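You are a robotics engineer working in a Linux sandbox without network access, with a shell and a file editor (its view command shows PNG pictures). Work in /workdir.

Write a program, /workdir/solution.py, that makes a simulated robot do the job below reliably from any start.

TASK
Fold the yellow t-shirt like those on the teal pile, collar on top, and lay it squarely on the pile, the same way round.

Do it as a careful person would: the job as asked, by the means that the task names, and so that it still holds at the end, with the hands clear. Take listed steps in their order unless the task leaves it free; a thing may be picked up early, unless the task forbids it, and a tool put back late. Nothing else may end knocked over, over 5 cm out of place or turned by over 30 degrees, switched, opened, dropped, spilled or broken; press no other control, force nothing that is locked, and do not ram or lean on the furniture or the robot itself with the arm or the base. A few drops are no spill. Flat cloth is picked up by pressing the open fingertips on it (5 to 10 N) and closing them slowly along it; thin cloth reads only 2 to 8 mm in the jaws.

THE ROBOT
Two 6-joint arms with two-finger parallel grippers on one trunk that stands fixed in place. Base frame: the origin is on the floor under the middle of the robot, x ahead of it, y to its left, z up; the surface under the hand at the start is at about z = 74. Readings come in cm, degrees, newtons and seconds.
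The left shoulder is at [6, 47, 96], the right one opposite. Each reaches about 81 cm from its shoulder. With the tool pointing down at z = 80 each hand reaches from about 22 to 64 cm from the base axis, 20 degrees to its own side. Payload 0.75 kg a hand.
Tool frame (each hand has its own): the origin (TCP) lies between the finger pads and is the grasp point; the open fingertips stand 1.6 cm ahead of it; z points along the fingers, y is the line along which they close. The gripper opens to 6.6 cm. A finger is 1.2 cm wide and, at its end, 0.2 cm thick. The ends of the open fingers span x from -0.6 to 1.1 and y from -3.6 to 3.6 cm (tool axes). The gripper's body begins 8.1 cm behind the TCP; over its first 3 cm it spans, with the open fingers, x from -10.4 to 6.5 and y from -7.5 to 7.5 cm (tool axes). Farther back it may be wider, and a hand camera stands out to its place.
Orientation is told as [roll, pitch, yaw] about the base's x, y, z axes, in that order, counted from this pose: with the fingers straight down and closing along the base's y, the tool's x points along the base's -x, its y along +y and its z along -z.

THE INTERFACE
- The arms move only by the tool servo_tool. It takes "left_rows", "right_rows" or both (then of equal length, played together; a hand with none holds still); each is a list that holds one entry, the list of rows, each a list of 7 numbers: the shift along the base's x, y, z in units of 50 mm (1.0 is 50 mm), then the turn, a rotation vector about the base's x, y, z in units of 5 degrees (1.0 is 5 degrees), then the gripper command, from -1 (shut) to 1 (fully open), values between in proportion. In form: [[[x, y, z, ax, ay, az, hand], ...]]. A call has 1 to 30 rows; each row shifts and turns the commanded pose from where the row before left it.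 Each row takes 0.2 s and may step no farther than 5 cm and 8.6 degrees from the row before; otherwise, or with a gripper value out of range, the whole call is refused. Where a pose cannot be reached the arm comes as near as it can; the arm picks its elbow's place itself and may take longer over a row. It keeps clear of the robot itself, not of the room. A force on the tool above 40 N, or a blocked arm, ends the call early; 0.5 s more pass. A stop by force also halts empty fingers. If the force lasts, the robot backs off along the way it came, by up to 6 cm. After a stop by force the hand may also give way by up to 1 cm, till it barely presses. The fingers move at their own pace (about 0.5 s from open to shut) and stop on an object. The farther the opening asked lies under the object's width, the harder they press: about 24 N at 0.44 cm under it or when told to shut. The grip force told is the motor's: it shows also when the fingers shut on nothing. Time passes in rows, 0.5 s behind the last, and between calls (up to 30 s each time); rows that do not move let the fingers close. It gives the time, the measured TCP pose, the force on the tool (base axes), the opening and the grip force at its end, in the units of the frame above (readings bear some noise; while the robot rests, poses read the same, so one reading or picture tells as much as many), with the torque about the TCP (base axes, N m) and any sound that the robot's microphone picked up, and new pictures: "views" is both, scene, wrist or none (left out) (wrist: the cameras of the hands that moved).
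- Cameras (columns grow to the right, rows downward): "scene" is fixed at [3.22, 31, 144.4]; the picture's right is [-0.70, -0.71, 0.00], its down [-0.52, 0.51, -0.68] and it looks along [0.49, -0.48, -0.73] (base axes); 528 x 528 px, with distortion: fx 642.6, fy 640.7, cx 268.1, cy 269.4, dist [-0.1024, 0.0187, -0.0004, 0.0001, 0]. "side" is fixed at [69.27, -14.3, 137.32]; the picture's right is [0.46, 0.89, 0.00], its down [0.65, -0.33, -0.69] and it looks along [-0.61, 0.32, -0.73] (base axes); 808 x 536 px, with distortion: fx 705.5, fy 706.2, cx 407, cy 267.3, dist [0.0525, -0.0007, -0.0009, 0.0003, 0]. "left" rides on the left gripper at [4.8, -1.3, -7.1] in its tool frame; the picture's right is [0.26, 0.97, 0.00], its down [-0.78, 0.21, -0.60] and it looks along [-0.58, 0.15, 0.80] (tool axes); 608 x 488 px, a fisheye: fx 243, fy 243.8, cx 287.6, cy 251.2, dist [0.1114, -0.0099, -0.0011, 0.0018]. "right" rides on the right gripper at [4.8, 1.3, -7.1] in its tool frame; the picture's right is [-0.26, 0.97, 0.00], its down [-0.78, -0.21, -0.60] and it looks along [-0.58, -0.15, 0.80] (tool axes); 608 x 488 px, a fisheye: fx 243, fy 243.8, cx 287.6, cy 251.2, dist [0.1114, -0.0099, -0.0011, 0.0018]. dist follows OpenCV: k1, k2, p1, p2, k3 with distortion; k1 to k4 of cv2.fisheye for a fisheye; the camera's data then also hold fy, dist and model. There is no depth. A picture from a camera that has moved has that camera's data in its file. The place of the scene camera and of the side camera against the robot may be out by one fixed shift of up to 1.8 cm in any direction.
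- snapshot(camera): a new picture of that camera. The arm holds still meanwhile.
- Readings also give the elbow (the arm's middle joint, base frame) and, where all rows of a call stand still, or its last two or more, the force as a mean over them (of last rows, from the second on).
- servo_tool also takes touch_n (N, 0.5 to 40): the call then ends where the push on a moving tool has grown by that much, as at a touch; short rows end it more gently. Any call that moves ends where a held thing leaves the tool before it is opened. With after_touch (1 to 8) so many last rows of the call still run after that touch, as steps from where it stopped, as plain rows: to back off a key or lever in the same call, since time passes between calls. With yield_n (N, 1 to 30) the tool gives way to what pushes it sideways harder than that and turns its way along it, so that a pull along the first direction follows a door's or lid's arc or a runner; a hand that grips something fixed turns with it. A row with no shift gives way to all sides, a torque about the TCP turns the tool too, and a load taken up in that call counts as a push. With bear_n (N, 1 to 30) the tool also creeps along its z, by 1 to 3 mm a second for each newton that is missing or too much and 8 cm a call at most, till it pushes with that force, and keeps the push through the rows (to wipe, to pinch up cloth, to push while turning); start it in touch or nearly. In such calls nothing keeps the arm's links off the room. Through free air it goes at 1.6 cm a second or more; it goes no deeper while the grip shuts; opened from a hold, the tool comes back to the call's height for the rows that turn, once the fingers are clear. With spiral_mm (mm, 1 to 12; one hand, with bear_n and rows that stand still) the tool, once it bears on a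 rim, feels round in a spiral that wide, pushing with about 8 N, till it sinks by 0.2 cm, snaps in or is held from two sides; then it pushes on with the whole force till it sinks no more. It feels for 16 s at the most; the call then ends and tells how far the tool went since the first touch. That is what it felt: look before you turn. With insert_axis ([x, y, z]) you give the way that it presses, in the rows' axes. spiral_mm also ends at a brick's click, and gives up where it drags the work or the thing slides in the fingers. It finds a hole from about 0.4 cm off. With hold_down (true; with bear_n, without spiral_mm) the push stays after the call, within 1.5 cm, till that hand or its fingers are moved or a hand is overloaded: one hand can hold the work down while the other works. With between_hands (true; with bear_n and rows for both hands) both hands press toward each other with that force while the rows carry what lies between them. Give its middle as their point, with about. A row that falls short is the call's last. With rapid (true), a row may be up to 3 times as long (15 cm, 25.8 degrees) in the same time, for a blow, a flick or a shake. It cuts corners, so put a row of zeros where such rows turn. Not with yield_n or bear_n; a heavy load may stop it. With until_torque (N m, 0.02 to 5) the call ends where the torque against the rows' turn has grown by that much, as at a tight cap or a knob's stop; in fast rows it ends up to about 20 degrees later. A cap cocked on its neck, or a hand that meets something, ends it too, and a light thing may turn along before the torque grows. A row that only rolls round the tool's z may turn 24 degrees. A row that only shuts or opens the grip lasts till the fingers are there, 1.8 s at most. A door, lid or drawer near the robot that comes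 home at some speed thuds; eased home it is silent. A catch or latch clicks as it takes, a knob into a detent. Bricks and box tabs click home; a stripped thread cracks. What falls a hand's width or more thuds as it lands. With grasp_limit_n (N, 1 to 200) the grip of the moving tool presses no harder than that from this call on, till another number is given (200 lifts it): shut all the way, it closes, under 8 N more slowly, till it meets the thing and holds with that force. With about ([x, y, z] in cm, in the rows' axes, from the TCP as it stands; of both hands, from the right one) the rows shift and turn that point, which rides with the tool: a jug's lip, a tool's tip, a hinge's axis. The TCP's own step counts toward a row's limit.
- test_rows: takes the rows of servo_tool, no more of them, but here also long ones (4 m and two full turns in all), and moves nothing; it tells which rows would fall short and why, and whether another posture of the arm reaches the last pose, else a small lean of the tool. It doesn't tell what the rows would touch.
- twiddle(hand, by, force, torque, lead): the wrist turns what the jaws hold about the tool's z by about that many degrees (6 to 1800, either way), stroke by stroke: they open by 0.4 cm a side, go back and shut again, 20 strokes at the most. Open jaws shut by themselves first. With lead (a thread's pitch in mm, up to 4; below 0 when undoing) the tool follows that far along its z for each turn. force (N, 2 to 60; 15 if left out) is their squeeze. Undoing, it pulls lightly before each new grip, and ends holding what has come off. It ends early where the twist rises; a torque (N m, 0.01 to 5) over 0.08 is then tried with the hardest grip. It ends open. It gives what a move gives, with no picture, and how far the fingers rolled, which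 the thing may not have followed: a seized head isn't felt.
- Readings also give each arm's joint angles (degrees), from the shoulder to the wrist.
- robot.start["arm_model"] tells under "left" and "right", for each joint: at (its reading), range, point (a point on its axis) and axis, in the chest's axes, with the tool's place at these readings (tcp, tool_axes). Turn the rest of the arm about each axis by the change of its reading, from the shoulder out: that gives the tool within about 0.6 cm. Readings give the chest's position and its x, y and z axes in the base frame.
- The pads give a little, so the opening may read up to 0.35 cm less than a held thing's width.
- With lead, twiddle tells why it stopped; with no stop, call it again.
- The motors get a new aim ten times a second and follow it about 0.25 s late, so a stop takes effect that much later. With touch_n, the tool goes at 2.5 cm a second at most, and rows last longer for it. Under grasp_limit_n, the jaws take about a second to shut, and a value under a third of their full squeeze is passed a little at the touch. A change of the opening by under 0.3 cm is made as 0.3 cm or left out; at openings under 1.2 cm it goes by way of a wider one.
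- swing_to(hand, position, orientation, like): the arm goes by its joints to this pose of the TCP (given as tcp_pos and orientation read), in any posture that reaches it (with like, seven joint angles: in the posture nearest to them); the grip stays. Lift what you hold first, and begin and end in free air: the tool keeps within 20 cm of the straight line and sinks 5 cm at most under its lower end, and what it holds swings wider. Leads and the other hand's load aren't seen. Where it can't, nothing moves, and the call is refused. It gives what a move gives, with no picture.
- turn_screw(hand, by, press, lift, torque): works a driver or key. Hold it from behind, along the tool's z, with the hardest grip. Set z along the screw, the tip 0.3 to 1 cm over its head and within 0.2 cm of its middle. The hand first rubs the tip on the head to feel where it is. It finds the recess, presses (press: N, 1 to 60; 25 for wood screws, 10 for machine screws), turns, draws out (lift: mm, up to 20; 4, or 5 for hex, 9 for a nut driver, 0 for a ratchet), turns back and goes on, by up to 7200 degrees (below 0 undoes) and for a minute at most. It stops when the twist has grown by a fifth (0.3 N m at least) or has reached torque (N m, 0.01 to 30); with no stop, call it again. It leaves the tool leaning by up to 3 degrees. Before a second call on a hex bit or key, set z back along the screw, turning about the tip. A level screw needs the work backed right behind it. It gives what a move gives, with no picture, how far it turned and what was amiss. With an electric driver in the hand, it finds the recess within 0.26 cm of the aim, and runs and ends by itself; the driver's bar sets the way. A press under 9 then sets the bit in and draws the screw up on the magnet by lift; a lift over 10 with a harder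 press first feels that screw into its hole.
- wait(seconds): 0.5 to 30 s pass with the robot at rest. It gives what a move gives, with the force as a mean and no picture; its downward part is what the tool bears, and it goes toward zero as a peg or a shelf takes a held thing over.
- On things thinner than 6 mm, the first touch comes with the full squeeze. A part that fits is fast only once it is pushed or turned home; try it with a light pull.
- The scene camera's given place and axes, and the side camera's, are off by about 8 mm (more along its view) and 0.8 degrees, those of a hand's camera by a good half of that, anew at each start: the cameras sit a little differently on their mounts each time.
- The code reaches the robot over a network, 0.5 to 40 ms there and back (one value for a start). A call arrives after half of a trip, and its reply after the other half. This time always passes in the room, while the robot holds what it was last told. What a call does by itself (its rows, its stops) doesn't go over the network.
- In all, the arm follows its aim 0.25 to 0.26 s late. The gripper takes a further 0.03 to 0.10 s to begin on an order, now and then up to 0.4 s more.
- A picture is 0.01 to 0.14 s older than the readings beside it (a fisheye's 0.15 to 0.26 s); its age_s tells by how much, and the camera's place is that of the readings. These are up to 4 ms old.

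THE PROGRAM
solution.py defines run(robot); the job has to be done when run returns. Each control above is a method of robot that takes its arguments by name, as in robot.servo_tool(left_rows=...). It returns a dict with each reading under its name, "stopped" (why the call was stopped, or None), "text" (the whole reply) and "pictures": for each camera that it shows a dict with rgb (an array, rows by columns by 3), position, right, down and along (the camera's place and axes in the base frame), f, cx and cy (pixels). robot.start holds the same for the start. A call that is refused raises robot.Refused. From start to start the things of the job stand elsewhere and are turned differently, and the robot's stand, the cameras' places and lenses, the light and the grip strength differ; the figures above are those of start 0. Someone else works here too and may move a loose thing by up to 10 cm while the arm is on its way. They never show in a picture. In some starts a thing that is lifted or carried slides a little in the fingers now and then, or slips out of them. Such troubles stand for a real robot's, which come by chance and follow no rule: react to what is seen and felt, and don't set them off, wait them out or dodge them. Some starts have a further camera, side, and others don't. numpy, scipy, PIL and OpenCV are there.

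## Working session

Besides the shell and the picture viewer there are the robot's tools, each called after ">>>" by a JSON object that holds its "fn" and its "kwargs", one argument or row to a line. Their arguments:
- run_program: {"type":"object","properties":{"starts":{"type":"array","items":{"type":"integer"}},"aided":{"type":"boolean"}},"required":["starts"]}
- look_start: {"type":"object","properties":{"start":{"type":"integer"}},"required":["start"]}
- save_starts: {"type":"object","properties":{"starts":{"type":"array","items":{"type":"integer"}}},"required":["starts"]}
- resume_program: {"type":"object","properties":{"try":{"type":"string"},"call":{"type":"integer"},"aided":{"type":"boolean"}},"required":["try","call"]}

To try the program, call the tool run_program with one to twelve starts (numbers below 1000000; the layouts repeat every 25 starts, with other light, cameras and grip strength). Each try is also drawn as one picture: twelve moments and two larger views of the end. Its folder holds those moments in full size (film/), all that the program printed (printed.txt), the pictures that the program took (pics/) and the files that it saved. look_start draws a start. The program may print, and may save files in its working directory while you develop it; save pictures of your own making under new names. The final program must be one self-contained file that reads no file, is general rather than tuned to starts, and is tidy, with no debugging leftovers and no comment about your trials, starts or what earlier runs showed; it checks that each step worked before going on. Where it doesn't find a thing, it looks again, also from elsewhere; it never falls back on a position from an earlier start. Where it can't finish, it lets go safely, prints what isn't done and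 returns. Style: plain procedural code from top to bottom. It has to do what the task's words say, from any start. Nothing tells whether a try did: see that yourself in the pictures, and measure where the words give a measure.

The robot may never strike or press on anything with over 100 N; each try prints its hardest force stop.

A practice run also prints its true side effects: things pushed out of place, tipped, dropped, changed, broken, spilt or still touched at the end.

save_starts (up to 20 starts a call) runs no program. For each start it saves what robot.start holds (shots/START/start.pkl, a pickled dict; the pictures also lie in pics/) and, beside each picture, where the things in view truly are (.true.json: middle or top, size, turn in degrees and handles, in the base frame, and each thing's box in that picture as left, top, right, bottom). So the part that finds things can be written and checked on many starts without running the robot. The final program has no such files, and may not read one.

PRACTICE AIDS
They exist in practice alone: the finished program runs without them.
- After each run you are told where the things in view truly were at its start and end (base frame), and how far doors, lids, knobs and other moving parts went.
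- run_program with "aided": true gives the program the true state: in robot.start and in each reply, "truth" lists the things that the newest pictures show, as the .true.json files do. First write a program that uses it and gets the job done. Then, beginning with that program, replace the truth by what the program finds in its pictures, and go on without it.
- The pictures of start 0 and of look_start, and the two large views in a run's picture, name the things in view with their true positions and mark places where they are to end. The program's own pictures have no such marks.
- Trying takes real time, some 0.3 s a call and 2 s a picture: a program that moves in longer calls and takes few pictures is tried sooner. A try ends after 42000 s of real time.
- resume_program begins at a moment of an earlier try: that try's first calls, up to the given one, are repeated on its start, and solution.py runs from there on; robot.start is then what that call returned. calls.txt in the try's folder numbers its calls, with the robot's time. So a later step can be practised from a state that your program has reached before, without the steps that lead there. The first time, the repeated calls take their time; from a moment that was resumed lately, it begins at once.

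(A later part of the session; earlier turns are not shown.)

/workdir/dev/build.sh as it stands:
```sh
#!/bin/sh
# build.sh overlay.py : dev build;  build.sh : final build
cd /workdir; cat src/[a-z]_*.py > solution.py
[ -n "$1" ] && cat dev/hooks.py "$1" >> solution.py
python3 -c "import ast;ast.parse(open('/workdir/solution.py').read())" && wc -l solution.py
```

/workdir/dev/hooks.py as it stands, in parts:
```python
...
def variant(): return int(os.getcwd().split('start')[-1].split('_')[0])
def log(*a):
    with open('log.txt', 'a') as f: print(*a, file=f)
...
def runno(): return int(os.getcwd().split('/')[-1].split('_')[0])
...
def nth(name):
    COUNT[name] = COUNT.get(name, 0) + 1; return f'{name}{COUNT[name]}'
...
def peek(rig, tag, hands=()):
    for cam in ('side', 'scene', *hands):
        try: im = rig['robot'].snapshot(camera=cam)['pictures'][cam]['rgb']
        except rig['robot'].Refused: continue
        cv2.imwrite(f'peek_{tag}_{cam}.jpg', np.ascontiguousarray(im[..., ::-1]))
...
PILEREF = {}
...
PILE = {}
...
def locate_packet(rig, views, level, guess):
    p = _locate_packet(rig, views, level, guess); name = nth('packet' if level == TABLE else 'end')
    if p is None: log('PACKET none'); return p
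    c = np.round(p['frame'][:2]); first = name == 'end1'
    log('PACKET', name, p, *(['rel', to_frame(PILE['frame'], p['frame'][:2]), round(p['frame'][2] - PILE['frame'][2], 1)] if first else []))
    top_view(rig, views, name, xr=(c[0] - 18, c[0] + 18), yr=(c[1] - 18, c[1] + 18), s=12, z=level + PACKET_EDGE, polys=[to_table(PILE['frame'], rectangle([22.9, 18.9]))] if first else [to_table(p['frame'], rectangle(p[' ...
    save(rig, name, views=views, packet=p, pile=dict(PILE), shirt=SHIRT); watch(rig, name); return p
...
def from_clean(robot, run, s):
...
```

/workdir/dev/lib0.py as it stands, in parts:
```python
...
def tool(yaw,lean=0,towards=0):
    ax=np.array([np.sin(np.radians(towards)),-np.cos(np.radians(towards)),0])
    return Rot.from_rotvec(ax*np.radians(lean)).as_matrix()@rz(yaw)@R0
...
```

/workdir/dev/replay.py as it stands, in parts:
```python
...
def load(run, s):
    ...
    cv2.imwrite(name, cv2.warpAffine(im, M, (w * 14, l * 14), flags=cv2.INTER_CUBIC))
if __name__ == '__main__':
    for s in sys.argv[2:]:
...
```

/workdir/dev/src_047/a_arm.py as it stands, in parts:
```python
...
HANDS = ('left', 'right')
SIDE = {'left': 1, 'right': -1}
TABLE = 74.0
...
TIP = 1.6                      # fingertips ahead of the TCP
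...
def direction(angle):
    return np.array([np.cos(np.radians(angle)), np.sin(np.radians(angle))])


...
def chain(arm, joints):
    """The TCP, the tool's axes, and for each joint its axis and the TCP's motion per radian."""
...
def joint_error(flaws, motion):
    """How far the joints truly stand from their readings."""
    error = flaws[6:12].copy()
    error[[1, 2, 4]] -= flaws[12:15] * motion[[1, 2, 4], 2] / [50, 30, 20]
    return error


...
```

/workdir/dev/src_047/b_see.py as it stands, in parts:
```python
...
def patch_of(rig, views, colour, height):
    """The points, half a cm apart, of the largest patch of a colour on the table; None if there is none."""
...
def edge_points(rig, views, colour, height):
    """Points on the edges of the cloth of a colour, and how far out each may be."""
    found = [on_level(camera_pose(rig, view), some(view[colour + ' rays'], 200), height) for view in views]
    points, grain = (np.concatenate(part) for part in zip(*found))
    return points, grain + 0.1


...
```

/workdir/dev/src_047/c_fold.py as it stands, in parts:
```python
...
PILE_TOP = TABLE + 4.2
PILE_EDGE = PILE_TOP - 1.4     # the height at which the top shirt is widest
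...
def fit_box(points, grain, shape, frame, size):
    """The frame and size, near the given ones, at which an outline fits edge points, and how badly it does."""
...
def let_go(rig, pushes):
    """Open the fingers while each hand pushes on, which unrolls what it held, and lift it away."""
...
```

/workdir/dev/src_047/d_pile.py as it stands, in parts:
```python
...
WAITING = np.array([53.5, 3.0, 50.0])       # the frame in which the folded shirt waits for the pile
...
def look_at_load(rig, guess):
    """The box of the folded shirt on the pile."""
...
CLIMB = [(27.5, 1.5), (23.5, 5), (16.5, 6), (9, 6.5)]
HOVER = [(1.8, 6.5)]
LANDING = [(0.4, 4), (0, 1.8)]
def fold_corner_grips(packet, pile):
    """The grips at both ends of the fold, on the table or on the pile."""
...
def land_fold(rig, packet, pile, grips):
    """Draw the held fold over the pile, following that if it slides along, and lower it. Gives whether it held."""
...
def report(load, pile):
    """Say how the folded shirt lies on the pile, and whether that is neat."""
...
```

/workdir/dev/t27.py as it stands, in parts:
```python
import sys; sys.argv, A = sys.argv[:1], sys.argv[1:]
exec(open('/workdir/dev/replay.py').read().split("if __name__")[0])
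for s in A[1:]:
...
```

```bash
cd /workdir && sed -n 1,122p dev/hooks.py | cut -c1-200; cat > dev/t28.py <<'E'
"""t28.py RUN start: pickle packet and pile as seen before the draw"""
import sys; sys.argv, A = sys.argv[:1], sys.argv[1:]
exec(open('/workdir/dev/replay.py').read().split("if __name__")[0])
for s in A[1:]:
    d, rig, out, views, groups = load(A[0], s)
    i = max(i for i, g in enumerate(groups) if len(g) == 1 and g[0]['hand'] == 'left')
    j = max(j for j in range(i) if len(groups[j]) == 3); g = groups[j]
    patch = patch_of(rig, g, 'teal', PILE_EDGE); m, size, a = cv2.minAreaRect(patch.astype(np.float32)); a = (a + 90 * (size[0] < size[1]) + 90) % 180 - 90
    pile = fit_box(*edge_points(rig, g, 'teal', PILE_EDGE), collar_shape, [*m, a], sorted(size, reverse=True)); pile['size'] = pile['size'] + 1
    g = [g for g in groups[:j] if len(g) == 4][-1]; packet = locate_packet(rig, g, TABLE, {'frame': WAITING, 'size': np.array([22, 19.])})
    pickle.dump((packet, pile), open(d + '/before.pkl', 'wb')); print(packet, pile)
E
python3 dev/t28.py 047 515
```

```text
# ======== DEV HOOKS ========
import os, time, pickle, glob, sys
np.set_printoptions(precision=2, suppress=True, linewidth=200)
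T0 = time.time(); CALLS = [0]
def variant(): return int(os.getcwd().split('start')[-1].split('_')[0])
def log(*a):
    with open('log.txt', 'a') as f: print(*a, file=f)
class Spy:
    def __init__(s, robot): s.r = robot; s.start = robot.start; s.Refused = robot.Refused; s.truth = robot.start.get('truth')
    def __getattr__(s, n):
        f = getattr(s.r, n)
        def g(**k):
            CALLS[0] += 1; r = f(**k)
            if r.get('pictures') and r.get('truth'): s.truth = r['truth']
            return r
        return g
_play = play; _follow = follow
def tell(rig, hands, o=''):
    r = rig['now']
    for h in hands:
        pl = rig[h]['place']
        log(f"#{CALLS[0]} t={r['time']:.1f} real={time.time()-T0:.0f} {h[0]} {np.round(pl,1)} d={np.round(fingertips(rig,h)-pl[:3],1)} F={r[h+'_ft_force']} o={r[h+'_opening']} g={r[h+'_grip_force']} {
def play(rig, rows, **o):
    n = _play(rig, rows, **o); r = rig['now']
    if o: tell(rig, rows, 'bear')
    odd = [l for l in r['text'].split('\n') if not l.startswith(('time', 'left_', 'right_', 'chest', 'truth')) and 'allow a turn' not in l]
    if odd or r['stopped']: log('   TEXT', CALLS[0], n, r['stopped'], ' / '.join(odd)[:260])
    return n
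def follow(rig, paths, pace, **o):
    n = _follow(rig, paths, pace, **o); tell(rig, paths); return n
def save(rig, name, **extra):
    pickle.dump(dict(rig={k: v for k, v in rig.items() if k != 'robot'}, call=CALLS[0], **extra), open(name + '.pkl', 'wb')); log('SAVED', name, 'call', CALLS[0])
def restore(robot, folder, name):
    d = pickle.load(open(f'/workdir/runs/{folder}/{name}.pkl', 'rb')); rig = d['rig']; rig['robot'] = Spy(robot); CALLS[0] = d['call']; return rig, d
def watch(rig, tag=''):
    r = rig['robot'].snapshot(camera='scene')
    for t in r.get('truth') or []:
        if 'yellow' in t['name']: log('  truth', tag, CALLS[0], {k: v for k, v in t.items() if k not in ('box', 'name', 'corners')})
    log('  teal', [(t['centre'][:2], (t['yaw'] + 180) % 180 - 90) for t in r.get('truth') or [] if 'teal' in t['name']])
def top_view(rig, views, name, z=CLOTH, xr=(12, 75), yr=(-62, 42), s=10, polys=()):
    xs = xr[1] - (np.arange(int((xr[1]-xr[0])*s))+.5)/s; ys = yr[1] - (np.arange(int((yr[1]-yr[0])*s))+.5)/s
    G = np.stack(np.meshgrid(xs, ys, [z], indexing='ij'), -1)[:, :, 0]; acc = np.zeros(G.shape); W = np.zeros(G.shape[:2]) + 1e-30
    for v in views:
        px = pixels_of(rig, v, G); o = camera_pose(rig, v)[0]; d = np.linalg.norm(G - o, axis=2)
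        ok = cv2.erode(cv2.morphologyEx((v['yellow'] | v['wood'] | v['teal']).astype(np.uint8), cv2.MORPH_CLOSE, np.ones((7, 7), np.uint8)), np.ones((5, 5), np.uint8))
        w = (cv2.remap(ok, px, None, cv2.INTER_NEAREST) + 1e-9) * ((o[2]-z) / d / d * 20) ** 12
        acc += w[..., None] * cv2.remap(np.ascontiguousarray(v['picture']['rgb']), px, None, cv2.INTER_CUBIC); W += w
    im = np.ascontiguousarray((acc / W[..., None]).clip(0, 255).astype(np.uint8)[..., ::-1])
    for x in range(int(np.ceil(xr[0]/10))*10, int(xr[1])+1, 10):
        for y in range(int(np.ceil(yr[0]/10))*10, int(yr[1])+1, 10): cv2.drawMarker(im, (int((yr[1]-y)*s), int((xr[1]-x)*s)), (255, 0, 0), 0, 7)
        cv2.putText(im, str(x), (2, int((xr[1]-x)*s)), 0, .45, (255, 0, 0), 1)
    for y in range(int(np.ceil(yr[0]/10))*10, int(yr[1])+1, 10): cv2.putText(im, str(y), (int((yr[1]-y)*s), 12), 0, .45, (255, 0, 0), 1)
    for P in polys: cv2.polylines(im, [np.round(np.c_[(yr[1]-P[:, 1])*s, (xr[1]-P[:, 0])*s]).astype(np.int32)], True, (0, 0, 255), 1)
    cv2.imwrite(name + '.png', im); return im
import json
def runno(): return int(os.getcwd().split('/')[-1].split('_')[0])
def true_pile():
    for cam in ('scene', 'right', 'side'):
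        try: t = json.load(open(f'/workdir/shots/{variant() % 25}/pics/000_{cam}.true.json'))['things']
        except FileNotFoundError: continue
        for a in t:
            if 'teal' in a['name'] and a['centre'][2] > 76: return np.array([*a['centre'][:2], (a['yaw'] + 180) % 180 - 90])
COUNT = {}
def nth(name):
    COUNT[name] = COUNT.get(name, 0) + 1; return f'{name}{COUNT[name]}'
_relocate = relocate; _pinch = pinch; _locate_packet = locate_packet; _locate_pile = locate_pile; _slide = slide_shirt
_locate_shirt = locate_shirt; _lies = lies_as_seen; _push = push_along; _survey = survey; _run = run
def locate_shirt(*a):
    r = _locate_shirt(*a); log('fit miss', round(r['miss'], 1), 'length', round(r['half'][6, 0], 1)); return r
def lies_as_seen(rig, views, colour, outline, height, leeway):
    points, grain = edge_points(rig, views, colour, height); near = grain < 0.22
    ok = _lies(rig, views, colour, outline, height, leeway); log('LIES', colour, ok, near.sum(), np.percentile(np.abs(beyond(outline, points[near])), [50, 60, 80]) if near.any() else ''); return ok
_edge = edge_near
def edge_near(rig, views, point, outward, height):
    e = _edge(rig, views, point, outward, height); log('  edge', views[0]['hand'][0], round(bearing(outward)), round((e - point) @ outward, 1)); return e
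def push_along(rig, stroke, pile):
    log('STROKE', stroke['frames'][0], stroke['frames'][-1], round(stroke['strain'], 2), stroke['tips'][0], round(stroke['headings'][0])); _push(rig, stroke, pile)
def relocate(rig, shirt):
    views = _relocate(rig, shirt); name = nth('top%d_' % len(shirt['folds']))
    top_view(rig, views, name, xr=(14, 70), yr=(-20, 18) if len(shirt['folds']) == 2 else (-34, 34), s=12, z=CLOTH + .2 * len(shirt['folds']), polys=[shirt['outline']])
    log('FIT', name, shirt['frame'], shirt['folds']); save(rig, name, shirt=shirt, views=views, pile=dict(PILE)); return views
def pinch(rig, places, points):
    _pinch(rig, places, points); log('HELD', {h: (rig['now'][h + '_opening'], np.round(points[h], 1).tolist()) for h in places})
def peek(rig, tag, hands=()):
    for cam in ('side', 'scene', *hands):
        try: im = rig['robot'].snapshot(camera=cam)['pictures'][cam]['rgb']
        except rig['robot'].Refused: continue
        cv2.imwrite(f'peek_{tag}_{cam}.jpg', np.ascontiguousarray(im[..., ::-1]))
_let_go = let_go
def let_go(rig, pushes):
    if 'home' in PILEREF.get('p', {}): watch(rig, 'held')
    _let_go(rig, pushes)
PILEREF = {}
_fop = fold_onto_pile
def fold_onto_pile(rig, pile):
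    PILEREF['p'] = pile; _fop(rig, pile)
def slide_shirt(rig, shirt, goal):
    log('SLIDE', shirt['frame'], goal); _slide(rig, shirt, goal)
PILE = {}
def locate_pile(rig, spot):
    p = _locate_pile(rig, spot); PILE.update(p); log('PILE', p, 'true', true_pile()); watch(rig); return p
def locate_packet(rig, views, level, guess):
    p = _locate_packet(rig, views, level, guess); name = nth('packet' if level == TABLE else 'end')
    if p is None: log('PACKET none'); return p
    c = np.round(p['frame'][:2]); first = name == 'end1'
    log('PACKET', name, p, *(['rel', to_frame(PILE['frame'], p['frame'][:2]), round(p['frame'][2] - PILE['frame'][2], 1)] if first else []))
    top_view(rig, views, name, xr=(c[0] - 18, c[0] + 18), yr=(c[1] - 18, c[1] + 18), s=12, z=level + PACKET_EDGE, polys=[to_table(PILE['frame'], rectangle([22.9, 18.9]))] if first else [to_table(p['fr
    save(rig, name, views=views, packet=p, pile=dict(PILE), shirt=SHIRT); watch(rig, name); return p
SHIRT = {}
def survey(rig):
    shirt, views = _survey(rig); SHIRT.update(shirt); log('calib', shirt['frame']); return SHIRT, views
V = {}
def run(robot):
    import builtins
    globals().update(V.get(variant(), {}))
    globals()['print'] = lambda *a, **k: builtins.print(*a, **k) if k else (builtins.print(*a), log('TROUBLE', *a))
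    _run(Spy(robot))
_follow_pile = follow_pile
def follow_pile(rig, pile):
    old = pile['frame'].copy(); r = _follow_pile(rig, pile); PILE.update(frame=pile['frame']); log('FOLLOW', to_frame(old, pile['frame'][:2])); watch(rig, 'high'); return r
{'frame': array([53.5,  2.9, 52.9]), 'size': array([20.9, 19.4]), 'miss': np.float64(0.8878514841284246)} {'frame': array([ 39.3, -22.7,  33.2]), 'size': array([23.3, 19. ]), 'miss': np.float64(0.450628974459466)}
```

```bash
cd /workdir && cat > dev/e27.py <<'E'
def run(robot):
    rig, out = from_clean(robot, '047', variant())
    packet, pile = pickle.load(open(f'/workdir/runs/047_start{variant()}/before.pkl', 'rb')); pile['home'] = 1; PILEREF['p'] = pile; PILE.update(pile)
    grips = fold_corner_grips(packet, pile)
    for h in HANDS: rig[h]['place'][6] = 0; log(h, grips[h]['point'], rig[h]['place'], rig['now'][h + '_opening'])
    k = runno() - 48
    if k == 0:
        CLIMB[2:] = [(16.5, 7), (11, 9)]; HOVER[:] = [(5, 10.5)]; LANDING[:] = [(1.8, 6.5), (0.4, 4), (0, 1.8)]
    if k == 2:
        CLIMB[2:] = [(16.5, 8), (12, 11)]; HOVER[:] = [(7.5, 13)]; LANDING[:] = [(4.5, 10), (1.8, 6.5), (0.4, 4), (0, 1.8)]
    fp = follow_pile
    def fp2(rig, pile):
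        r = fp(rig, pile); peek(rig, nth('h')); return r
    globals()['follow_pile'] = fp2
    print(land_fold(rig, packet, pile, grips))
    let_go(rig, {hand: 2 * direction(pile['frame'][2] + side * 125) for hand, side in SIDE.items()})
    load = look_at_load(rig, {**packet, 'frame': pile['frame']}); pile['load'] = [0, 0, load['frame'][2] - pile['frame'][2]]; report(load, pile)
E
dev/build.sh dev/e27.py
```

```text
1422 solution.py
```

>>> {"fn": "resume_program", "kwargs": {
  "try": "047_start515",
  "call": 187,
  "aided": true
}}

```text
start 515: the program ran to its end; ended at 305 s after 26 calls; force stops 0; side effects: tee pile was pushed out of place; picture: runs/049_start515/film.png
truly, at the start (base frame, cm): yellow t-shirt middle [42.1, -0.4, 74.2], its own corners (two of the hem, then the upper outer ends) [[20.0, -18.4, 74.2], [18.0, 14.9, 74.2], [52.1, 25.5, 74.3], [55.1, -24.9, 74.3]], the middle of its top edge [62.4, 0.8, 74.2], 100% lying open; folded teal t-shirt middle [36.6, -46.7, 77.1], turned -110.0 degrees; folded teal t-shirt middle [37.2, -47.5, 75.0], turned -112.0 degrees
truly, at the end (base frame, cm): yellow t-shirt middle [37.3, -22.8, 79.2], its own corners (two of the hem, then the upper outer ends) [[44.0, -13.0, 79.2], [48.6, -19.3, 79.3], [35.5, -17.5, 80.1], [37.8, -24.1, 78.6]], the middle of its top edge [45.3, -17.4, 78.7], 30% lying open; folded teal t-shirt middle [38.8, -22.1, 77.1], turned -57.0 degrees; folded teal t-shirt middle [39.8, -22.3, 75.0], turned -59.0 degrees
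True
The shirt is folded to 21.6 x 19.7 cm and lies on the pile, turned by -0 degrees, its edges within 1.9 cm of the pile's.
```

>>> {"fn": "resume_program", "kwargs": {
  "try": "047_start515",
  "call": 187,
  "aided": true
}}

```text
start 515: the program ran to its end; ended at 305 s after 26 calls; force stops 0; side effects: tee pile was pushed out of place; picture: runs/050_start515/film.png
truly, at the start (base frame, cm): yellow t-shirt middle [42.1, -0.4, 74.2], its own corners (two of the hem, then the upper outer ends) [[20.0, -18.4, 74.2], [18.0, 14.9, 74.2], [52.1, 25.5, 74.3], [55.1, -24.9, 74.3]], the middle of its top edge [62.4, 0.8, 74.2], 100% lying open; folded teal t-shirt middle [36.6, -46.7, 77.1], turned -110.0 degrees; folded teal t-shirt middle [37.2, -47.5, 75.0], turned -112.0 degrees
truly, at the end (base frame, cm): yellow t-shirt middle [36.8, -22.6, 79.2], its own corners (two of the hem, then the upper outer ends) [[43.7, -12.6, 79.2], [48.4, -19.1, 79.5], [35.8, -17.6, 80.1], [37.4, -23.7, 78.6]], the middle of its top edge [44.9, -17.4, 78.7], 30% lying open; folded teal t-shirt middle [38.8, -22.1, 77.1], turned -57.0 degrees; folded teal t-shirt middle [39.8, -22.3, 75.0], turned -59.0 degrees
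True
The shirt is folded to 21.7 x 20.0 cm and lies on the pile, turned by -1 degrees, its edges within 1.8 cm of the pile's.
```

>>> {"fn": "resume_program", "kwargs": {
  "try": "047_start515",
  "call": 187,
  "aided": true
}}

```text
start 515: the program ran to its end; ended at 305 s after 26 calls; force stops 0; side effects: tee pile was pushed out of place; picture: runs/051_start515/film.png
truly, at the start (base frame, cm): yellow t-shirt middle [42.1, -0.4, 74.2], its own corners (two of the hem, then the upper outer ends) [[20.0, -18.4, 74.2], [18.0, 14.9, 74.2], [52.1, 25.5, 74.3], [55.1, -24.9, 74.3]], the middle of its top edge [62.4, 0.8, 74.2], 100% lying open; folded teal t-shirt middle [36.6, -46.7, 77.1], turned -110.0 degrees; folded teal t-shirt middle [37.2, -47.5, 75.0], turned -112.0 degrees
truly, at the end (base frame, cm): yellow t-shirt middle [37.3, -22.8, 79.2], its own corners (two of the hem, then the upper outer ends) [[44.1, -13.1, 79.2], [48.7, -19.4, 79.3], [35.5, -17.5, 80.1], [37.8, -24.1, 78.6]], the middle of its top edge [45.3, -17.5, 78.7], 30% lying open; folded teal t-shirt middle [38.8, -22.1, 77.1], turned -57.0 degrees; folded teal t-shirt middle [39.8, -22.3, 75.0], turned -59.0 degrees
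True
The shirt is folded to 21.6 x 19.7 cm and lies on the pile, turned by -1 degrees, its edges within 1.7 cm of the pile's.
```

```bash
cd /workdir && cut -c1-190 runs/049_start515/log.txt | head -40; grep -E "FOLLOW|PACKET" runs/050_start515/log.txt | cut -c1-250; ls runs/050_start515; python3 - <<'E'
import cv2, numpy as np, glob
rows=[]
for r in ('049','050'):
    d=f'runs/{r}_start515/'
    fs=sorted(glob.glob(d+'peek_*'))+[d+'end1.png']
    rows.append(np.hstack([cv2.resize(i,(int(i.shape[1]*400/i.shape[0]),400)) for i in map(cv2.imread,fs)]))
im=np.vstack(rows); f=min(1,1900/im.shape[1]); cv2.imwrite('/tmp/m.png',cv2.resize(im,None,fx=f,fy=f))
E
```

```text
left [42.78  0.89] [ 43.5   -0.15  75.24 -79.9   17.7   -3.     0.  ] 0.48
right [54.4  -7.91] [54.06 -7.3  75.42 10.4  14.3  -0.9   0.  ] 0.61
#2 t=285.7 real=1490 l [  35.2  -16.1   84.7 -102.8   20.     0.     0. ] d=[ 0.4  1.  -2.4] F=[6.2, -10.4, -2.1] o=0.44 g=5.2 
#2 t=285.7 real=1490 r [ 43.5 -29.3  84.7 -12.8   0.    0.    0. ] d=[0.2 0.8 1.3] F=[6.1, 3.8, -1.6] o=0.51 g=23.9 
FOLLOW [-0.    0.32]
  truth high 6 {'centre': [44.7, -18.5, 79.9], 'top_z': 86.6, 'own_corners': [[51.3, -10.4, 75.0], [55.3, -17.5, 75.3], [43.5, -12.9, 80.3], [45.3, -19.9, 79.4]], 'lies_open': 0.25, 'neck': 
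  teal [([38.8, -22.1], 33.0), ([39.8, -22.3], 31.0)]
#9 t=288.8 real=1608 l [  28.9  -19.7   84.7 -102.8   20.     0.     0. ] d=[-0.1 -0.1  0.3] F=[0.7, -1.1, 0.3] o=0.44 g=5.2 
#9 t=288.8 real=1608 r [ 37.2 -32.9  84.7 -12.8   0.    0.    0. ] d=[ 0.1 -0.1  0.4] F=[3.5, 2.5, -1.5] o=0.51 g=24.0 
FOLLOW [ 0.47 -0.39]
  truth high 13 {'centre': [37.7, -22.5, 80.7], 'top_z': 86.1, 'own_corners': [[44.2, -13.1, 79.1], [48.7, -19.3, 79.3], [35.8, -17.2, 80.2], [37.8, -24.0, 79.0]], 'lies_open': 0.27, 'neck':
  teal [([38.8, -22.1], 33.0), ([39.8, -22.3], 31.0)]
#16 t=291.4 real=1701 l [  28.   -20.7   80.  -102.8   20.     0.     0. ] d=[-0.  -0.1  0.6] F=[-3.1, 8.7, 1.1] o=0.44 g=4.9 
#16 t=291.4 real=1701 r [ 36.3 -33.9  80.  -12.8   0.    0.    0. ] d=[-0.1 -0.  -0.1] F=[2.0, 1.1, 2.9] o=0.51 g=24.0 
  truth held 17 {'centre': [37.3, -22.9, 79.2], 'top_z': 81.7, 'own_corners': [[44.1, -13.1, 79.2], [48.6, -19.3, 79.3], [35.5, -17.5, 80.1], [37.8, -24.1, 78.6]], 'lies_open': 0.29, 'neck':
  teal [([38.8, -22.1], 33.0), ([39.8, -22.3], 31.0)]
#18 t=293.2 real=1751 l [  26.2  -19.9   87.  -102.8   20.     0.     2.6] d=[-0.1  0.2 -1.2] F=[1.0, -2.0, -2.1] o=2.58 g=0.0 
#18 t=293.2 real=1751 r [ 36.3 -35.9  87.  -12.8   0.    0.    2.6] d=[0.2 0.2 0.1] F=[-0.5, 0.4, -4.2] o=2.55 g=0.0 
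#19 t=297.3 real=1755 l [36.  23.  95.   0.   0.   0.   6.6] d=[ 0.2 -0.4  1.8] F=[3.7, -3.4, 0.2] o=6.6 g=0.1 
#20 t=299.1 real=1757 r [ 36.8 -22.5  98.    0.   -5.    0.    6.6] d=[ 0.1 -0.3 -0.6] F=[-4.9, -3.6, -1.4] o=6.6 g=0.1 
#22 t=301.9 real=1760 r [ 38.7 -19.7  98.  -70.   -5.    0.    6.6] d=[0.  0.  0.1] F=[-3.8, -3.7, -0.7] o=6.6 g=0.0 
#24 t=304.3 real=1763 r [  41.7  -20.2   98.  -130.    -5.     0.     6.6] d=[-0.  0.  0.] F=[-4.9, -3.1, -1.6] o=6.6 g=0.1 
PACKET end1 {'frame': array([ 38.54, -22.76,  32.7 ]), 'size': array([21.58, 19.7 ]), 'miss': np.float64(0.5342271532122096)} rel [-1.15  0.45] -0.5
SAVED end1 call 25
  truth end1 26 {'centre': [37.3, -22.8, 79.2], 'top_z': 81.1, 'own_corners': [[44.0, -13.0, 79.2], [48.6, -19.3, 79.3], [35.5, -17.5, 80.1], [37.8, -24.1, 78.6]], 'lies_open': 0.3, 'neck': 
  teal [([38.8, -22.1], 33.0), ([39.8, -22.3], 31.0)]
FOLLOW [0.11 0.24]
FOLLOW [0.11 0.22]
PACKET end1 {'frame': array([ 38.2 , -22.61,  32.43]), 'size': array([21.69, 19.95]), 'miss': np.float64(0.5266559033835532)} rel [-1.1   0.24] -0.7
calls.txt
end1.pkl
end1.png
film
film.png
log.txt
peek_h1_scene.jpg
peek_h1_side.jpg
peek_h2_scene.jpg
peek_h2_side.jpg
pics
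printed.txt
solution.py
```

View /tmp/m.png

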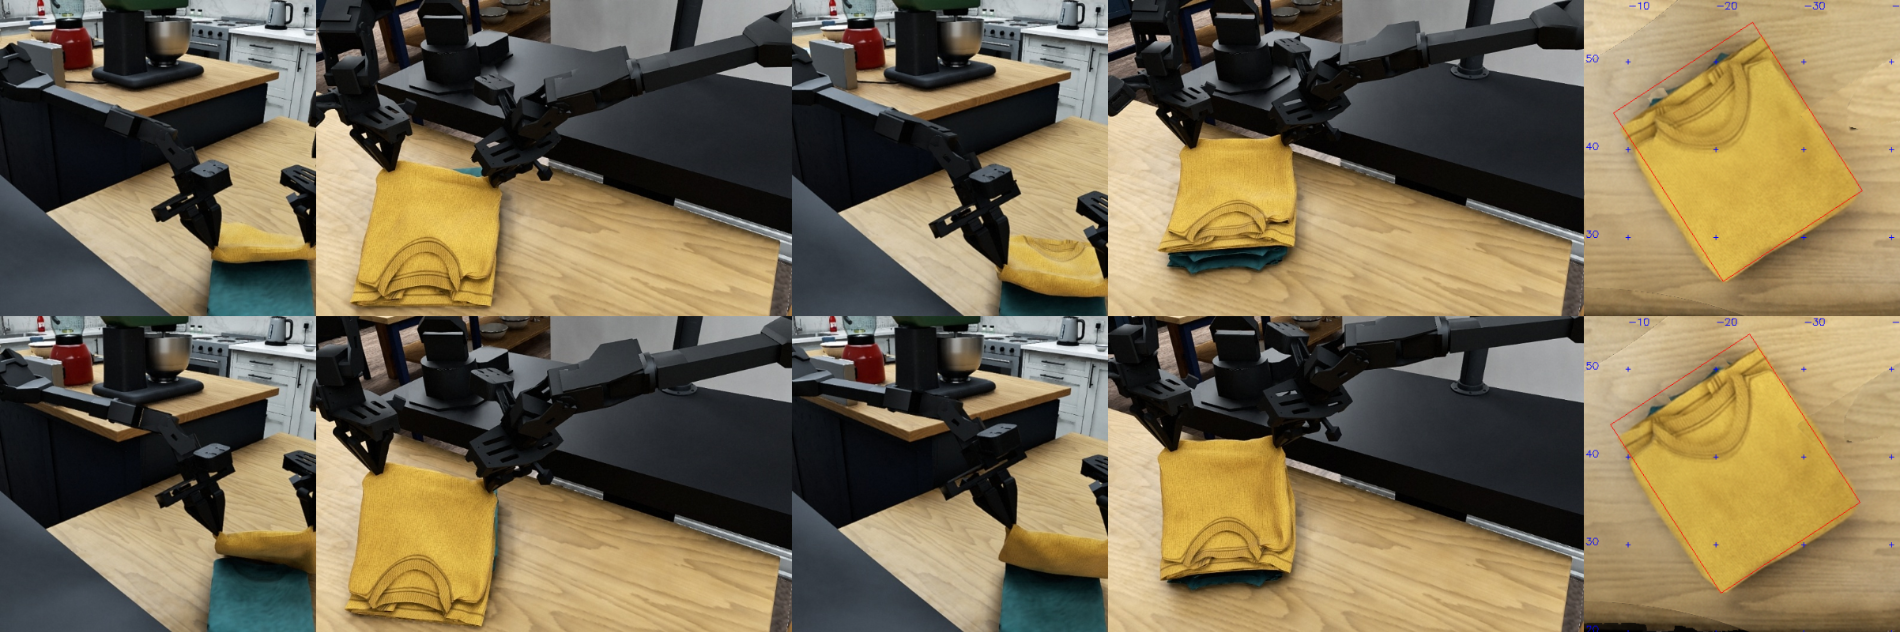

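```bash
cd /workdir && cat > dev/t29.py <<'E'
import sys; sys.argv, A = sys.argv[:1], sys.argv[1:]
exec(open('/workdir/dev/replay.py').read().split("if __name__")[0])
def tip(rig, v):
    arm = rig[v['hand']]; tcp, tool = chain(arm, v['joints'] + joint_error(arm['flaws'], v['motion']))[:2]; return tcp + TIP * tool[:, 2]
for s in A[1:]:
    d, rig, out, views, groups = load(A[0], s)
    i = max(i for i, g in enumerate(groups) if len(g) == 1 and g[0]['hand'] == 'left')
    j = max(j for j in range(i) if len(groups[j]) == 3)
    print(s, np.array([tip(rig, groups[k][0])[2] - PILE_TOP for k in range(j + 3, i + 2)]))
E
(OMP_NUM_THREADS=1 python3 dev/t29.py 047 515 501 509 514 519 500 & OMP_NUM_THREADS=1 python3 dev/t29.py 047 502 503 505 507 511 513; wait); grep -E "^#" runs/050_start515/log.txt | cut -c1-150 | head -6; ls runs/047_start515/film
```

```text
502 [5.8 7.2 7.7 6.9]
503 [2.6 7.  6.8 6.8]
505 [6.  7.5 6.1 6.8]
507 [5.8 7.7 7.  7.1 5.6 6.7 6.8 6.6]
511 [6.3 8.  6.  6.8 7.3 6.5]
513 [5.6 7.4 6.3 6.9]
515 [ 2.7  7.   7.1  6.8  6.5  6.6 11.4  6.5]
501 [5.8 7.7 6.7 6.8]
509 [6.3 7.6 6.2 6.9]
514 [5.6 7.3 6.  6.7]
519 [6.3 7.8 6.9 6.7]
500 [5.5 7.6 7.1 6.8]
#2 t=285.3 real=142 l [  37.8  -14.5   89.2 -102.8   20.     0.     0. ] d=[ 0.3  0.9 -2.6] F=[2.6, -4.1, -2.4] o=0.44 g=5.2 
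#2 t=285.3 real=142 r [ 46.1 -27.7  89.2 -12.8   0.    0.    0. ] d=[0.  0.8 1.2] F=[6.6, 4.0, -0.8] o=0.51 g=23.9 
#9 t=288.0 real=201 l [  33.9  -16.6   91.2 -102.8   20.     0.     0. ] d=[ 0.1 -0.1  0.2] F=[6.1, -9.6, -0.8] o=0.44 g=5.3 
#9 t=288.0 real=201 r [ 42.2 -29.8  91.2 -12.8   0.    0.    0. ] d=[ 0.2 -0.1  0.3] F=[5.4, 3.4, 0.4] o=0.51 g=23.9 
#16 t=292.2 real=292 l [  27.5  -20.4   80.  -102.8   20.     0.     0. ] d=[-0.2  0.1  0.5] F=[-3.6, 9.2, 1.3] o=0.44 g=5.4 
#16 t=292.2 real=292 r [ 35.8 -33.6  80.  -12.8   0.    0.    0. ] d=[-0.2 -0.   0.1] F=[0.7, 0.6, 2.4] o=0.51 g=24.5 
00_0s.png
01_22s.png
02_47s.png
03_69s.png
04_93s.png
05_120s.png
06_147s.png
07_193s.png
08_243s.png
09_306s.png
10_381s.png
11_461s.png
```

```bash
cd /workdir && python3 - <<'E'
import re,glob
for f in sorted(glob.glob('runs/036_*/log.txt'))+sorted(glob.glob('runs/031_*/log.txt')):
    L=open(f).read().split('\n'); out=[]
    for i,l in enumerate(L):
        if l.startswith('HELD'):
            def dz(ls):
                return ' '.join(m.group(1)+m.group(2).split()[-1] for m in (re.search(r'real=\d+ (\w) .*? d=\[(.*?)\]',x) for x in ls) if m)
            nxt=[x for x in L[i+1:i+5] if x.startswith('#')][:2]
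            txt='T' if any('TEXT' in x for x in L[i-3:i]) else ''
            out.append(f"[{dz(L[i-2:i])}{txt} > {dz(nxt)}]")
    print(f[5:18],' '.join(out))
E
grep -B4 "^HELD" runs/036_*/log.txt runs/031_*/log.txt | grep TEXT | cut -c1-300 | head -20; for s in 503 501 502; do n=$(grep -n wait runs/047_start$s/calls.txt | head -1 | cut -d: -f1); sed -n "$((n-7)),${n}p" runs/047_start$s/calls.txt | tr '\n' ';'; echo; done
```

```text
036_start112/ [r-1.8 l-1.5 > r0.6 l0.5] [l-1.6 r-1.7 > r0.5 r0.1] [r0.1 r-1.4 > l0.2 r0.4] [l-2.5 r-2.2 > l0.9 r1.4] [l-1.2 r-2. > l-1.2 r1.2]
036_start115/ [l-1.4 r-1.6 > r-0. r0.6] [r0.1 r-1.3 > l0.2 r0.3] [r-1.5 l-1.5 > r0.1 l0.7] [l-2. r-2.3 > l1.1 r1.] [l0. r0.T > l-0.7 r1.1]
036_start118/ [r-1.2 l-1.6 > r0.3 l0.7] [l-1.6 r-1.6 > l0.5 r0.6] [l-2.3 r-2.2 > l1.2 r1.2] [l-0.9 r-2. > l-0.9 r1.3]
036_start120/ [r-1.5 l-1.7 > r0.3 l0.9] [l-1.8 r-1.6 > l0.4 r0.4] [l-2.5 r-2.2 > l1.3 r1.2] [l-1.7 r-1.6 > l-1.3 r0.9]
036_start122/ [r-1.7 l-1.6 > r0.4 l0.7] [l-1.5 r-1.5 > l0.2 r0.4] [l-2.6 r-2. > l1.1 r1.2] [l-1.8 r-1.7 > l-0.5 r1.]
036_start131/ [r-1.9 l-1.4 > r0.4 l0.7] [l-1. r-1.4 > l-0.1 r0.4] [l-2. r10.5 > r-0.6] [r11.1 r11.8 > r0.5] [r10.5 r10.1 > r-0.6] [r11.9 r10.4 > r-0.1] [r12.3 r14.8 > l-0.1 l0.1]
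036_start133/ [r-1.9 l-1.7 > r0.5 l0.8] [l-0.9 r-1.6 > l-0.2 r0.6] [l-2.6 r-2.3 > l1.2 r1.4] [l-0.4 r-2.1 > l-1.8 r1.5]
036_start134/ [r-1.4 l-1.5 > r0.3 l0.8] [l-1.4 r-0.9 > l0. r-0.1] [l-2.8 r-2.3 > l1.3 r1.1] [l-1.6 r-1.8 > l0.1 r0.9]
036_start135/ [l-1.5 r-1.6 > l0.5 r0.7] [r-1.7 l-1.5 > r0.6 l0.5] [l-2. r-2.2 > l1.2 r1.1] [l0. r0.T > l-1.3 r1.]
036_start141/ [r-1.9 l-1.4 > r0.7 l0.8] [l-1.5 r-1.2 > l-0.1 r0.3] [l-2.3 r-2.2 > l0.7 r1.4] [l-1. r-1.9 > l-0.9 r1.3]
036_start144/ [r-1.6 l-1.8 > r0.1 l0.6] [l-1.6 r-1.2 > l0.2 r0.3] [l-2.2 r-2.1 > l0.9 r1.] [l-1.3 r-1.4 > l-1. r1.4]
036_start429/ [r-1.9 l-1.2 > r0.3 l0.4] [l-0.9 r-1.6 > l-0. r0.6] [l-2.2 r-2.2 > l1.3 r1.1] [l0. r0.T > l-2. r0.8]
031_start100/ [r-1.7 l-1.9 > r0.7 l0.7] [l-1.9 r-1.7 > r0.5 r0.3] [r0. r-1.9 > l0.6 r0.7] [l-2.3 r-2.3 > l1.2 r1.3] [l-1.5 r-1.6 > l0.4 r1.7]
031_start102/ [r-1.7 l-1.3 > r0.3 l0.4] [l-1.7 r-1.6 > r-0.1 r0.7] [r0.1 r-1.8 > l0.3 r0.5] [l-2.1 r-2.3 > l1.1 r1.1] [l-1.6 r-1.8 > l0.1 r1.9]
031_start105/ [r-1.2 l-2. > r0.7 l0.6] [l-1.9 r-1.6 > l0.4 r0.8] [l-2.3 r-2.2 > l0.5 r1.2] [l-1.6 r-1.7 > l0.1 r1.6]
031_start106/ [r-1.9 l-1.4 > r0.4 l0.4] [l-1.4 r-1.7 > l-0.3 r0.6] [l-2.4 r-2.2 > l1. r1.1] [l-1. r-1.6 > l0.1 r1.2]
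031_start107/ [r-1.6 l-1.8 > r0.1 l0.4] [l-1.7 r-1.7 > l0.3 r0.7] [l-2.4 r-2.3 > l1. r1.2] [l-1.6 r-1.9 > l0.3 r1.2]
031_start108/ [r-1.7 l-1.5 > r0. l0.6] [l-1.4 r-1.5 > l0.1 r0.5] [l-2. r-2.2T > l0.8 r1.] [l-0.8 r-1.9 > l-0.1 r1.6]
031_start109/ [r-1.8 l-1.4 > r0.5 l0.7] [l-1.5 r-1.6 > r-0.1 r0.6] [r0.4 r-1.5 > l0.4 r0.2]
031_start111/ [r-1.8 l-1.6 > r0.4 l0.5] [l-1.7 r-1.6 > r0.1 r0.4] [r0. r-1.8 > l0.4 r0.8] [l-2.1 r-2.4 > l1.2 r1.1] [l-1.6 r-1.7 > l0.2 r1.3]
031_start113/ [r-1.8 l-1.2 > r0.5 l0.8] [l-1.3 r-1.3 > l0.2 r0.3] [l-2.6 r-2.1 > l1.1 r1.1] [l-1.5 r-1.7 > l0.3 r1.5]
031_start114/ [l-1.6 r-1.5 > l-0.3 r0.8] [r-1.5 l-1.2 > r0.4 l-0.] [l-2.4 r-2.2 > l1.4 r1.2] [l-1.5 r-1.4 > l0.7 r1.2]
031_start116/ [r-1.6 l-1.8 > r0.2 l0.9] [l-1.6 r-1.6 > r0.1 r0.6] [r0. r-1.7 > l0.4 r0.6] [l-2.1 r-2.1 > l0.7 r1.] [l-1.2 r-1.5 > l0. r1.6]
031_start123/ [r-1.1 l-1.8 > r0.5 l0.4] [l-1.7 r-1.6 > l0. r0.6] [l-2.7 r-2.4 > l1. r1.5] [l0. r0.T > l0.1 r1.4]
runs/036_start115/log.txt-   TEXT 195 2 None left hand out of reach, approached as far as the arm can: row 2 (row 2: the arm would meet the other arm; short by 1.6 cm and 0.0 degrees)
runs/036_start135/log.txt-   TEXT 202 7 None stops so far: 1, the hardest at 40 N
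runs/036_start135/log.txt-   TEXT 203 2 None left hand out of reach, approached as far as the arm can: row 2 (row 2: the arm would meet the other arm; short by 1.1 cm and 0.0 degrees) / stops so far: 1, the hardest at 40 N
runs/036_start429/log.txt-   TEXT 173 2 None left hand out of reach, approached as far as the arm can: row 2 (row 2: the arm would meet the other arm; short by 1.9 cm and 1.0 degrees)
runs/031_start108/log.txt-   TEXT 120 7 None left hand out of reach, approached as far as the arm can: row 7 (row 7: joint 2 at its end (1 is at the shoulder); short by 0.0 cm and 0.0 degrees)
runs/031_start123/log.txt-   TEXT 162 2 None left hand out of reach, approached as far as the arm can: row 2 (row 2: the arm would meet the other arm; short by 0.4 cm and 0.0 degrees)
155 221.1 s snapshot;156 222.4 s servo_tool;157 223.4 s servo_tool;158 224.9 s servo_tool;159 226.8 s servo_tool;160 227.5 s servo_tool;161 233.4 s servo_tool;162 234.4 s wait;
182 267.7 s snapshot;183 269.1 s servo_tool;184 270.0 s servo_tool;185 271.5 s servo_tool;186 273.5 s servo_tool;187 274.9 s servo_tool;188 280.5 s servo_tool;189 281.5 s wait;
155 222.6 s snapshot;156 224.0 s servo_tool;157 224.9 s servo_tool;158 226.4 s servo_tool;159 228.3 s servo_tool;160 229.3 s servo_tool;161 235.0 s servo_tool;162 236.0 s wait;
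```

```bash
cd /workdir && cat > dev/e27.py <<'E'
def run(robot):
    rig, out = from_clean(robot, '047', variant())
    packet, pile = pickle.load(open(f'/workdir/runs/047_start{variant()}/before.pkl', 'rb')); pile['home'] = 1; PILEREF['p'] = pile; PILE.update(pile)
    grips = fold_corner_grips(packet, pile)
    for h in HANDS: rig[h]['place'][6] = 0; log(h, grips[h]['point'], rig[h]['place'], rig['now'][h + '_opening'])
    k = runno() - 52; CLIMB[:] = []
    if k == 1:
        HOVER[:] = [(4.5, 10)]; LANDING[:] = [(1.8, 6.5), (0.4, 4), (0, 1.8)]; CLIMB[:] = [(9, 9.5)]
    fp = follow_pile
    def fp2(rig, pile):
        r = fp(rig, pile); peek(rig, nth('h')); return r
    globals()['follow_pile'] = fp2
    fp2(rig, pile)
    print(k, land_fold(rig, packet, pile, grips))
    let_go(rig, {hand: 2 * direction(pile['frame'][2] + side * 125) for hand, side in SIDE.items()})
    load = look_at_load(rig, {**packet, 'frame': pile['frame']}); pile['load'] = [0, 0, load['frame'][2] - pile['frame'][2]]; report(load, pile)
E
dev/build.sh dev/e27.py
```

```text
1421 solution.py
```

>>> {"fn": "resume_program", "kwargs": {
  "try": "047_start515",
  "call": 188,
  "aided": true
}}

```text
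start 515: the program ran to its end; ended at 309 s after 32 calls; force stops 0; side effects: tee pile was pushed out of place; tee pile was pushed out of place; picture: runs/052_start515/film.png
truly, at the start (base frame, cm): yellow t-shirt middle [42.1, -0.4, 74.2], its own corners (two of the hem, then the upper outer ends) [[20.0, -18.4, 74.2], [18.0, 14.9, 74.2], [52.1, 25.5, 74.3], [55.1, -24.9, 74.3]], the middle of its top edge [62.4, 0.8, 74.2], 100% lying open; folded teal t-shirt middle [36.6, -46.7, 77.1], turned -110.0 degrees; folded teal t-shirt middle [37.2, -47.5, 75.0], turned -112.0 degrees
truly, at the end (base frame, cm): yellow t-shirt middle [30.7, -31.0, 79.5], its own corners (two of the hem, then the upper outer ends) [[37.2, -21.9, 82.2], [41.1, -27.0, 79.5], [29.4, -25.8, 80.1], [31.2, -32.1, 78.7]], the middle of its top edge [38.2, -25.9, 79.2], 27% lying open; folded teal t-shirt middle [30.9, -31.0, 77.1], turned -46.0 degrees; folded teal t-shirt middle [37.4, -26.4, 78.6], turned -57.0 degrees
0 True
The shirt is folded to 21.5 x 18.9 cm and lies on the pile, turned by 2 degrees, its edges within 1.2 cm of the pile's.
```

>>> {"fn": "resume_program", "kwargs": {
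  "try": "047_start515",
  "call": 188,
  "aided": true
}}

```text
start 515: the program ran to its end; ended at 309 s after 32 calls; force stops 0; side effects: tee pile was pushed out of place; picture: runs/053_start515/film.png
truly, at the start (base frame, cm): yellow t-shirt middle [42.1, -0.4, 74.2], its own corners (two of the hem, then the upper outer ends) [[20.0, -18.4, 74.2], [18.0, 14.9, 74.2], [52.1, 25.5, 74.3], [55.1, -24.9, 74.3]], the middle of its top edge [62.4, 0.8, 74.2], 100% lying open; folded teal t-shirt middle [36.6, -46.7, 77.1], turned -110.0 degrees; folded teal t-shirt middle [37.2, -47.5, 75.0], turned -112.0 degrees
truly, at the end (base frame, cm): yellow t-shirt middle [34.7, -26.5, 79.2], its own corners (two of the hem, then the upper outer ends) [[41.0, -16.2, 79.3], [45.9, -22.7, 79.4], [33.3, -21.5, 80.1], [35.4, -27.6, 78.6]], the middle of its top edge [42.8, -21.2, 78.8], 30% lying open; folded teal t-shirt middle [36.0, -25.7, 77.1], turned -49.0 degrees; folded teal t-shirt middle [38.2, -23.8, 75.0], turned -56.0 degrees
1 True
The shirt is folded to 21.5 x 19.9 cm and lies on the pile, turned by 2 degrees, its edges within 1.4 cm of the pile's.
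```

```bash
cd /workdir && for r in 052 053; do grep -E "FOLLOW|teal|^#" runs/${r}_start515/log.txt | cut -c1-150 | head -22; echo; done; python3 - <<'E'
import cv2, numpy as np, glob
rows=[]
for r in ('052','053'):
    d=f'runs/{r}_start515/'
    fs=sorted(glob.glob(d+'peek_*side*'))[:4]
    rows.append(np.hstack([cv2.resize(i[110:440,20:350],(470,470),interpolation=cv2.INTER_CUBIC) for i in map(cv2.imread,fs)]))
cv2.imwrite('/tmp/m.png',np.vstack(rows))
E
```

```text
FOLLOW [-1.25 -0.86]
  teal [([37.8, -23.5], 38.0), ([39.7, -22.3], 31.0)]
#8 t=289.2 real=195 l [  28.5  -21.3   84.7 -102.8   20.     0.     0. ] d=[-0.3 -0.5  1. ] F=[2.9, -6.9, -1.6] o=0.44 g=5.1 
#8 t=289.2 real=195 r [ 36.8 -34.5  84.7 -12.8   0.    0.    0. ] d=[ 0.  -0.1  0.9] F=[4.4, 2.1, -1.3] o=0.51 g=23.7 
FOLLOW [-9.01 -1.73]
  teal [([30.6, -30.1], 47.0), ([36.1, -26.6], 38.0)]
#15 t=292.4 real=241 l [  21.9  -27.7   84.7 -102.8   20.     0.     0. ] d=[0.1 0.1 0.5] F=[-2.6, 10.8, 0.8] o=0.44 g=5.2 
#15 t=292.4 real=241 r [ 30.2 -40.9  84.7 -12.8   0.    0.    0. ] d=[0.1 0.  0.3] F=[4.2, 2.1, -1.2] o=0.51 g=24.1 
FOLLOW [-0.25 -0.63]
  teal [([30.6, -31.0], 44.0), ([37.3, -26.5], 33.0)]
#22 t=295.4 real=275 l [  20.6  -29.3   80.  -102.8   20.     0.     0. ] d=[0.2 0.4 4.2] F=[3.6, -7.7, -1.9] o=0.44 g=4.5 
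#22 t=295.4 real=275 r [ 28.9 -42.5  80.  -12.8   0.    0.    0. ] d=[-0.1 -0.  -0.4] F=[1.2, 1.9, 2.9] o=0.51 g=24.1 
  teal [([30.6, -31.0], 44.0), ([37.3, -26.5], 33.0)]
#24 t=297.4 real=298 l [  18.7  -28.6   87.  -102.8   20.     0.     2.6] d=[-0.2 -0.5  1.3] F=[-0.5, 0.8, -1.6] o=2.62 g=0.1 
#24 t=297.4 real=298 r [ 28.8 -44.5  87.  -12.8   0.    0.    2.6] d=[0.1 0.1 0.5] F=[-0.4, -0.5, -3.4] o=2.62 g=0.0 
#25 t=301.8 real=341 l [36.  23.  95.   0.   0.   0.   6.6] d=[ 0.2 -0.1  1.8] F=[4.7, -3.8, 0.5] o=6.6 g=0.1 
#26 t=303.6 real=350 r [ 30.  -31.2  98.    0.   -5.    0.    6.6] d=[ 0.  -0.3 -0.6] F=[-3.8, -2.6, -2.4] o=6.6 g=0.1 
#28 t=306.4 real=381 r [ 31.3 -28.3  98.  -70.   -5.    0.    6.6] d=[0.  0.4 0. ] F=[-1.8, -2.8, -1.1] o=6.6 g=0.1 
#30 t=308.8 real=407 r [  34.2  -28.9   98.  -130.    -5.     0.     6.6] d=[ 0.  -0.2 -0.1] F=[-4.1, -3.0, -1.5] o=6.6 g=0.1 
  teal [([30.9, -31.0], 44.0), ([37.4, -26.4], 33.0)]

FOLLOW [-1.25 -0.86]
  teal [([37.8, -23.5], 38.0), ([39.7, -22.3], 31.0)]
#8 t=288.9 real=185 l [  34.6  -17.5   87.7 -102.8   20.     0.     0. ] d=[-0.2 -0.3  0.5] F=[0.9, -1.3, -2.5] o=0.44 g=5.0 
#8 t=288.9 real=185 r [ 42.9 -30.7  87.7 -12.8   0.    0.    0. ] d=[-0.1 -0.1  0.7] F=[4.3, 2.4, -1.8] o=0.51 g=23.7 
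FOLLOW [-2.6  -0.71]
  teal [([36.0, -25.6], 41.0), ([38.2, -23.8], 34.0)]
#15 t=291.9 real=269 l [  29.   -21.9   88.2 -102.8   20.     0.     0. ] d=[ 0.1 -0.2  1.1] F=[-1.9, 5.7, 0.5] o=0.44 g=5.1 
#15 t=291.9 real=269 r [ 37.3 -35.1  88.2 -12.8   0.    0.    0. ] d=[0.2 0.2 0.3] F=[4.7, 2.5, -0.8] o=0.51 g=24.1 
FOLLOW [-0.14 -0.17]
  teal [([36.0, -25.6], 41.0), ([38.2, -23.8], 34.0)]
#22 t=295.5 real=323 l [  25.2  -24.5   80.  -102.8   20.     0.     0. ] d=[0.  0.  0.2] F=[0.1, 3.2, 4.2] o=0.44 g=5.5 
#22 t=295.5 real=323 r [ 33.5 -37.7  80.  -12.8   0.    0.    0. ] d=[ 0.1 -0.1 -0.1] F=[0.5, 0.7, 3.1] o=0.51 g=23.7 
  teal [([36.0, -25.7], 41.0), ([38.2, -23.8], 34.0)]
#24 t=297.3 real=339 l [  23.3  -23.8   87.  -102.8   20.     0.     2.6] d=[-0.1  0.2 -1. ] F=[3.1, -10.0, -2.3] o=2.58 g=0.0 
#24 t=297.3 real=339 r [ 33.4 -39.7  87.  -12.8   0.    0.    2.6] d=[-0.1  0.1  0.3] F=[-1.8, 0.3, -4.0] o=2.55 g=0.1 
#25 t=301.4 real=342 l [36.  23.  95.   0.   0.   0.   6.6] d=[ 0.3 -0.3  1.7] F=[4.2, -2.2, -0.2] o=6.6 g=0.1 
#26 t=303.2 real=343 r [ 33.9 -26.4  98.    0.   -5.    0.    6.6] d=[ 0.1 -0.3 -0.6] F=[-4.5, -2.5, -1.5] o=6.6 g=0.0 
#28 t=306.0 real=346 r [ 35.9 -23.5  98.  -70.   -5.    0.    6.6] d=[-0.1  0.3  0. ] F=[-3.3, -2.9, -0.9] o=6.6 g=0.1 
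#30 t=308.4 real=348 r [  38.9  -24.1   98.  -130.    -5.     0.     6.6] d=[-0.  -0.2 -0. ] F=[-4.5, -2.2, -0.9] o=6.6 g=0.0 
  teal [([36.0, -25.7], 41.0), ([38.2, -23.8], 34.0)]
```

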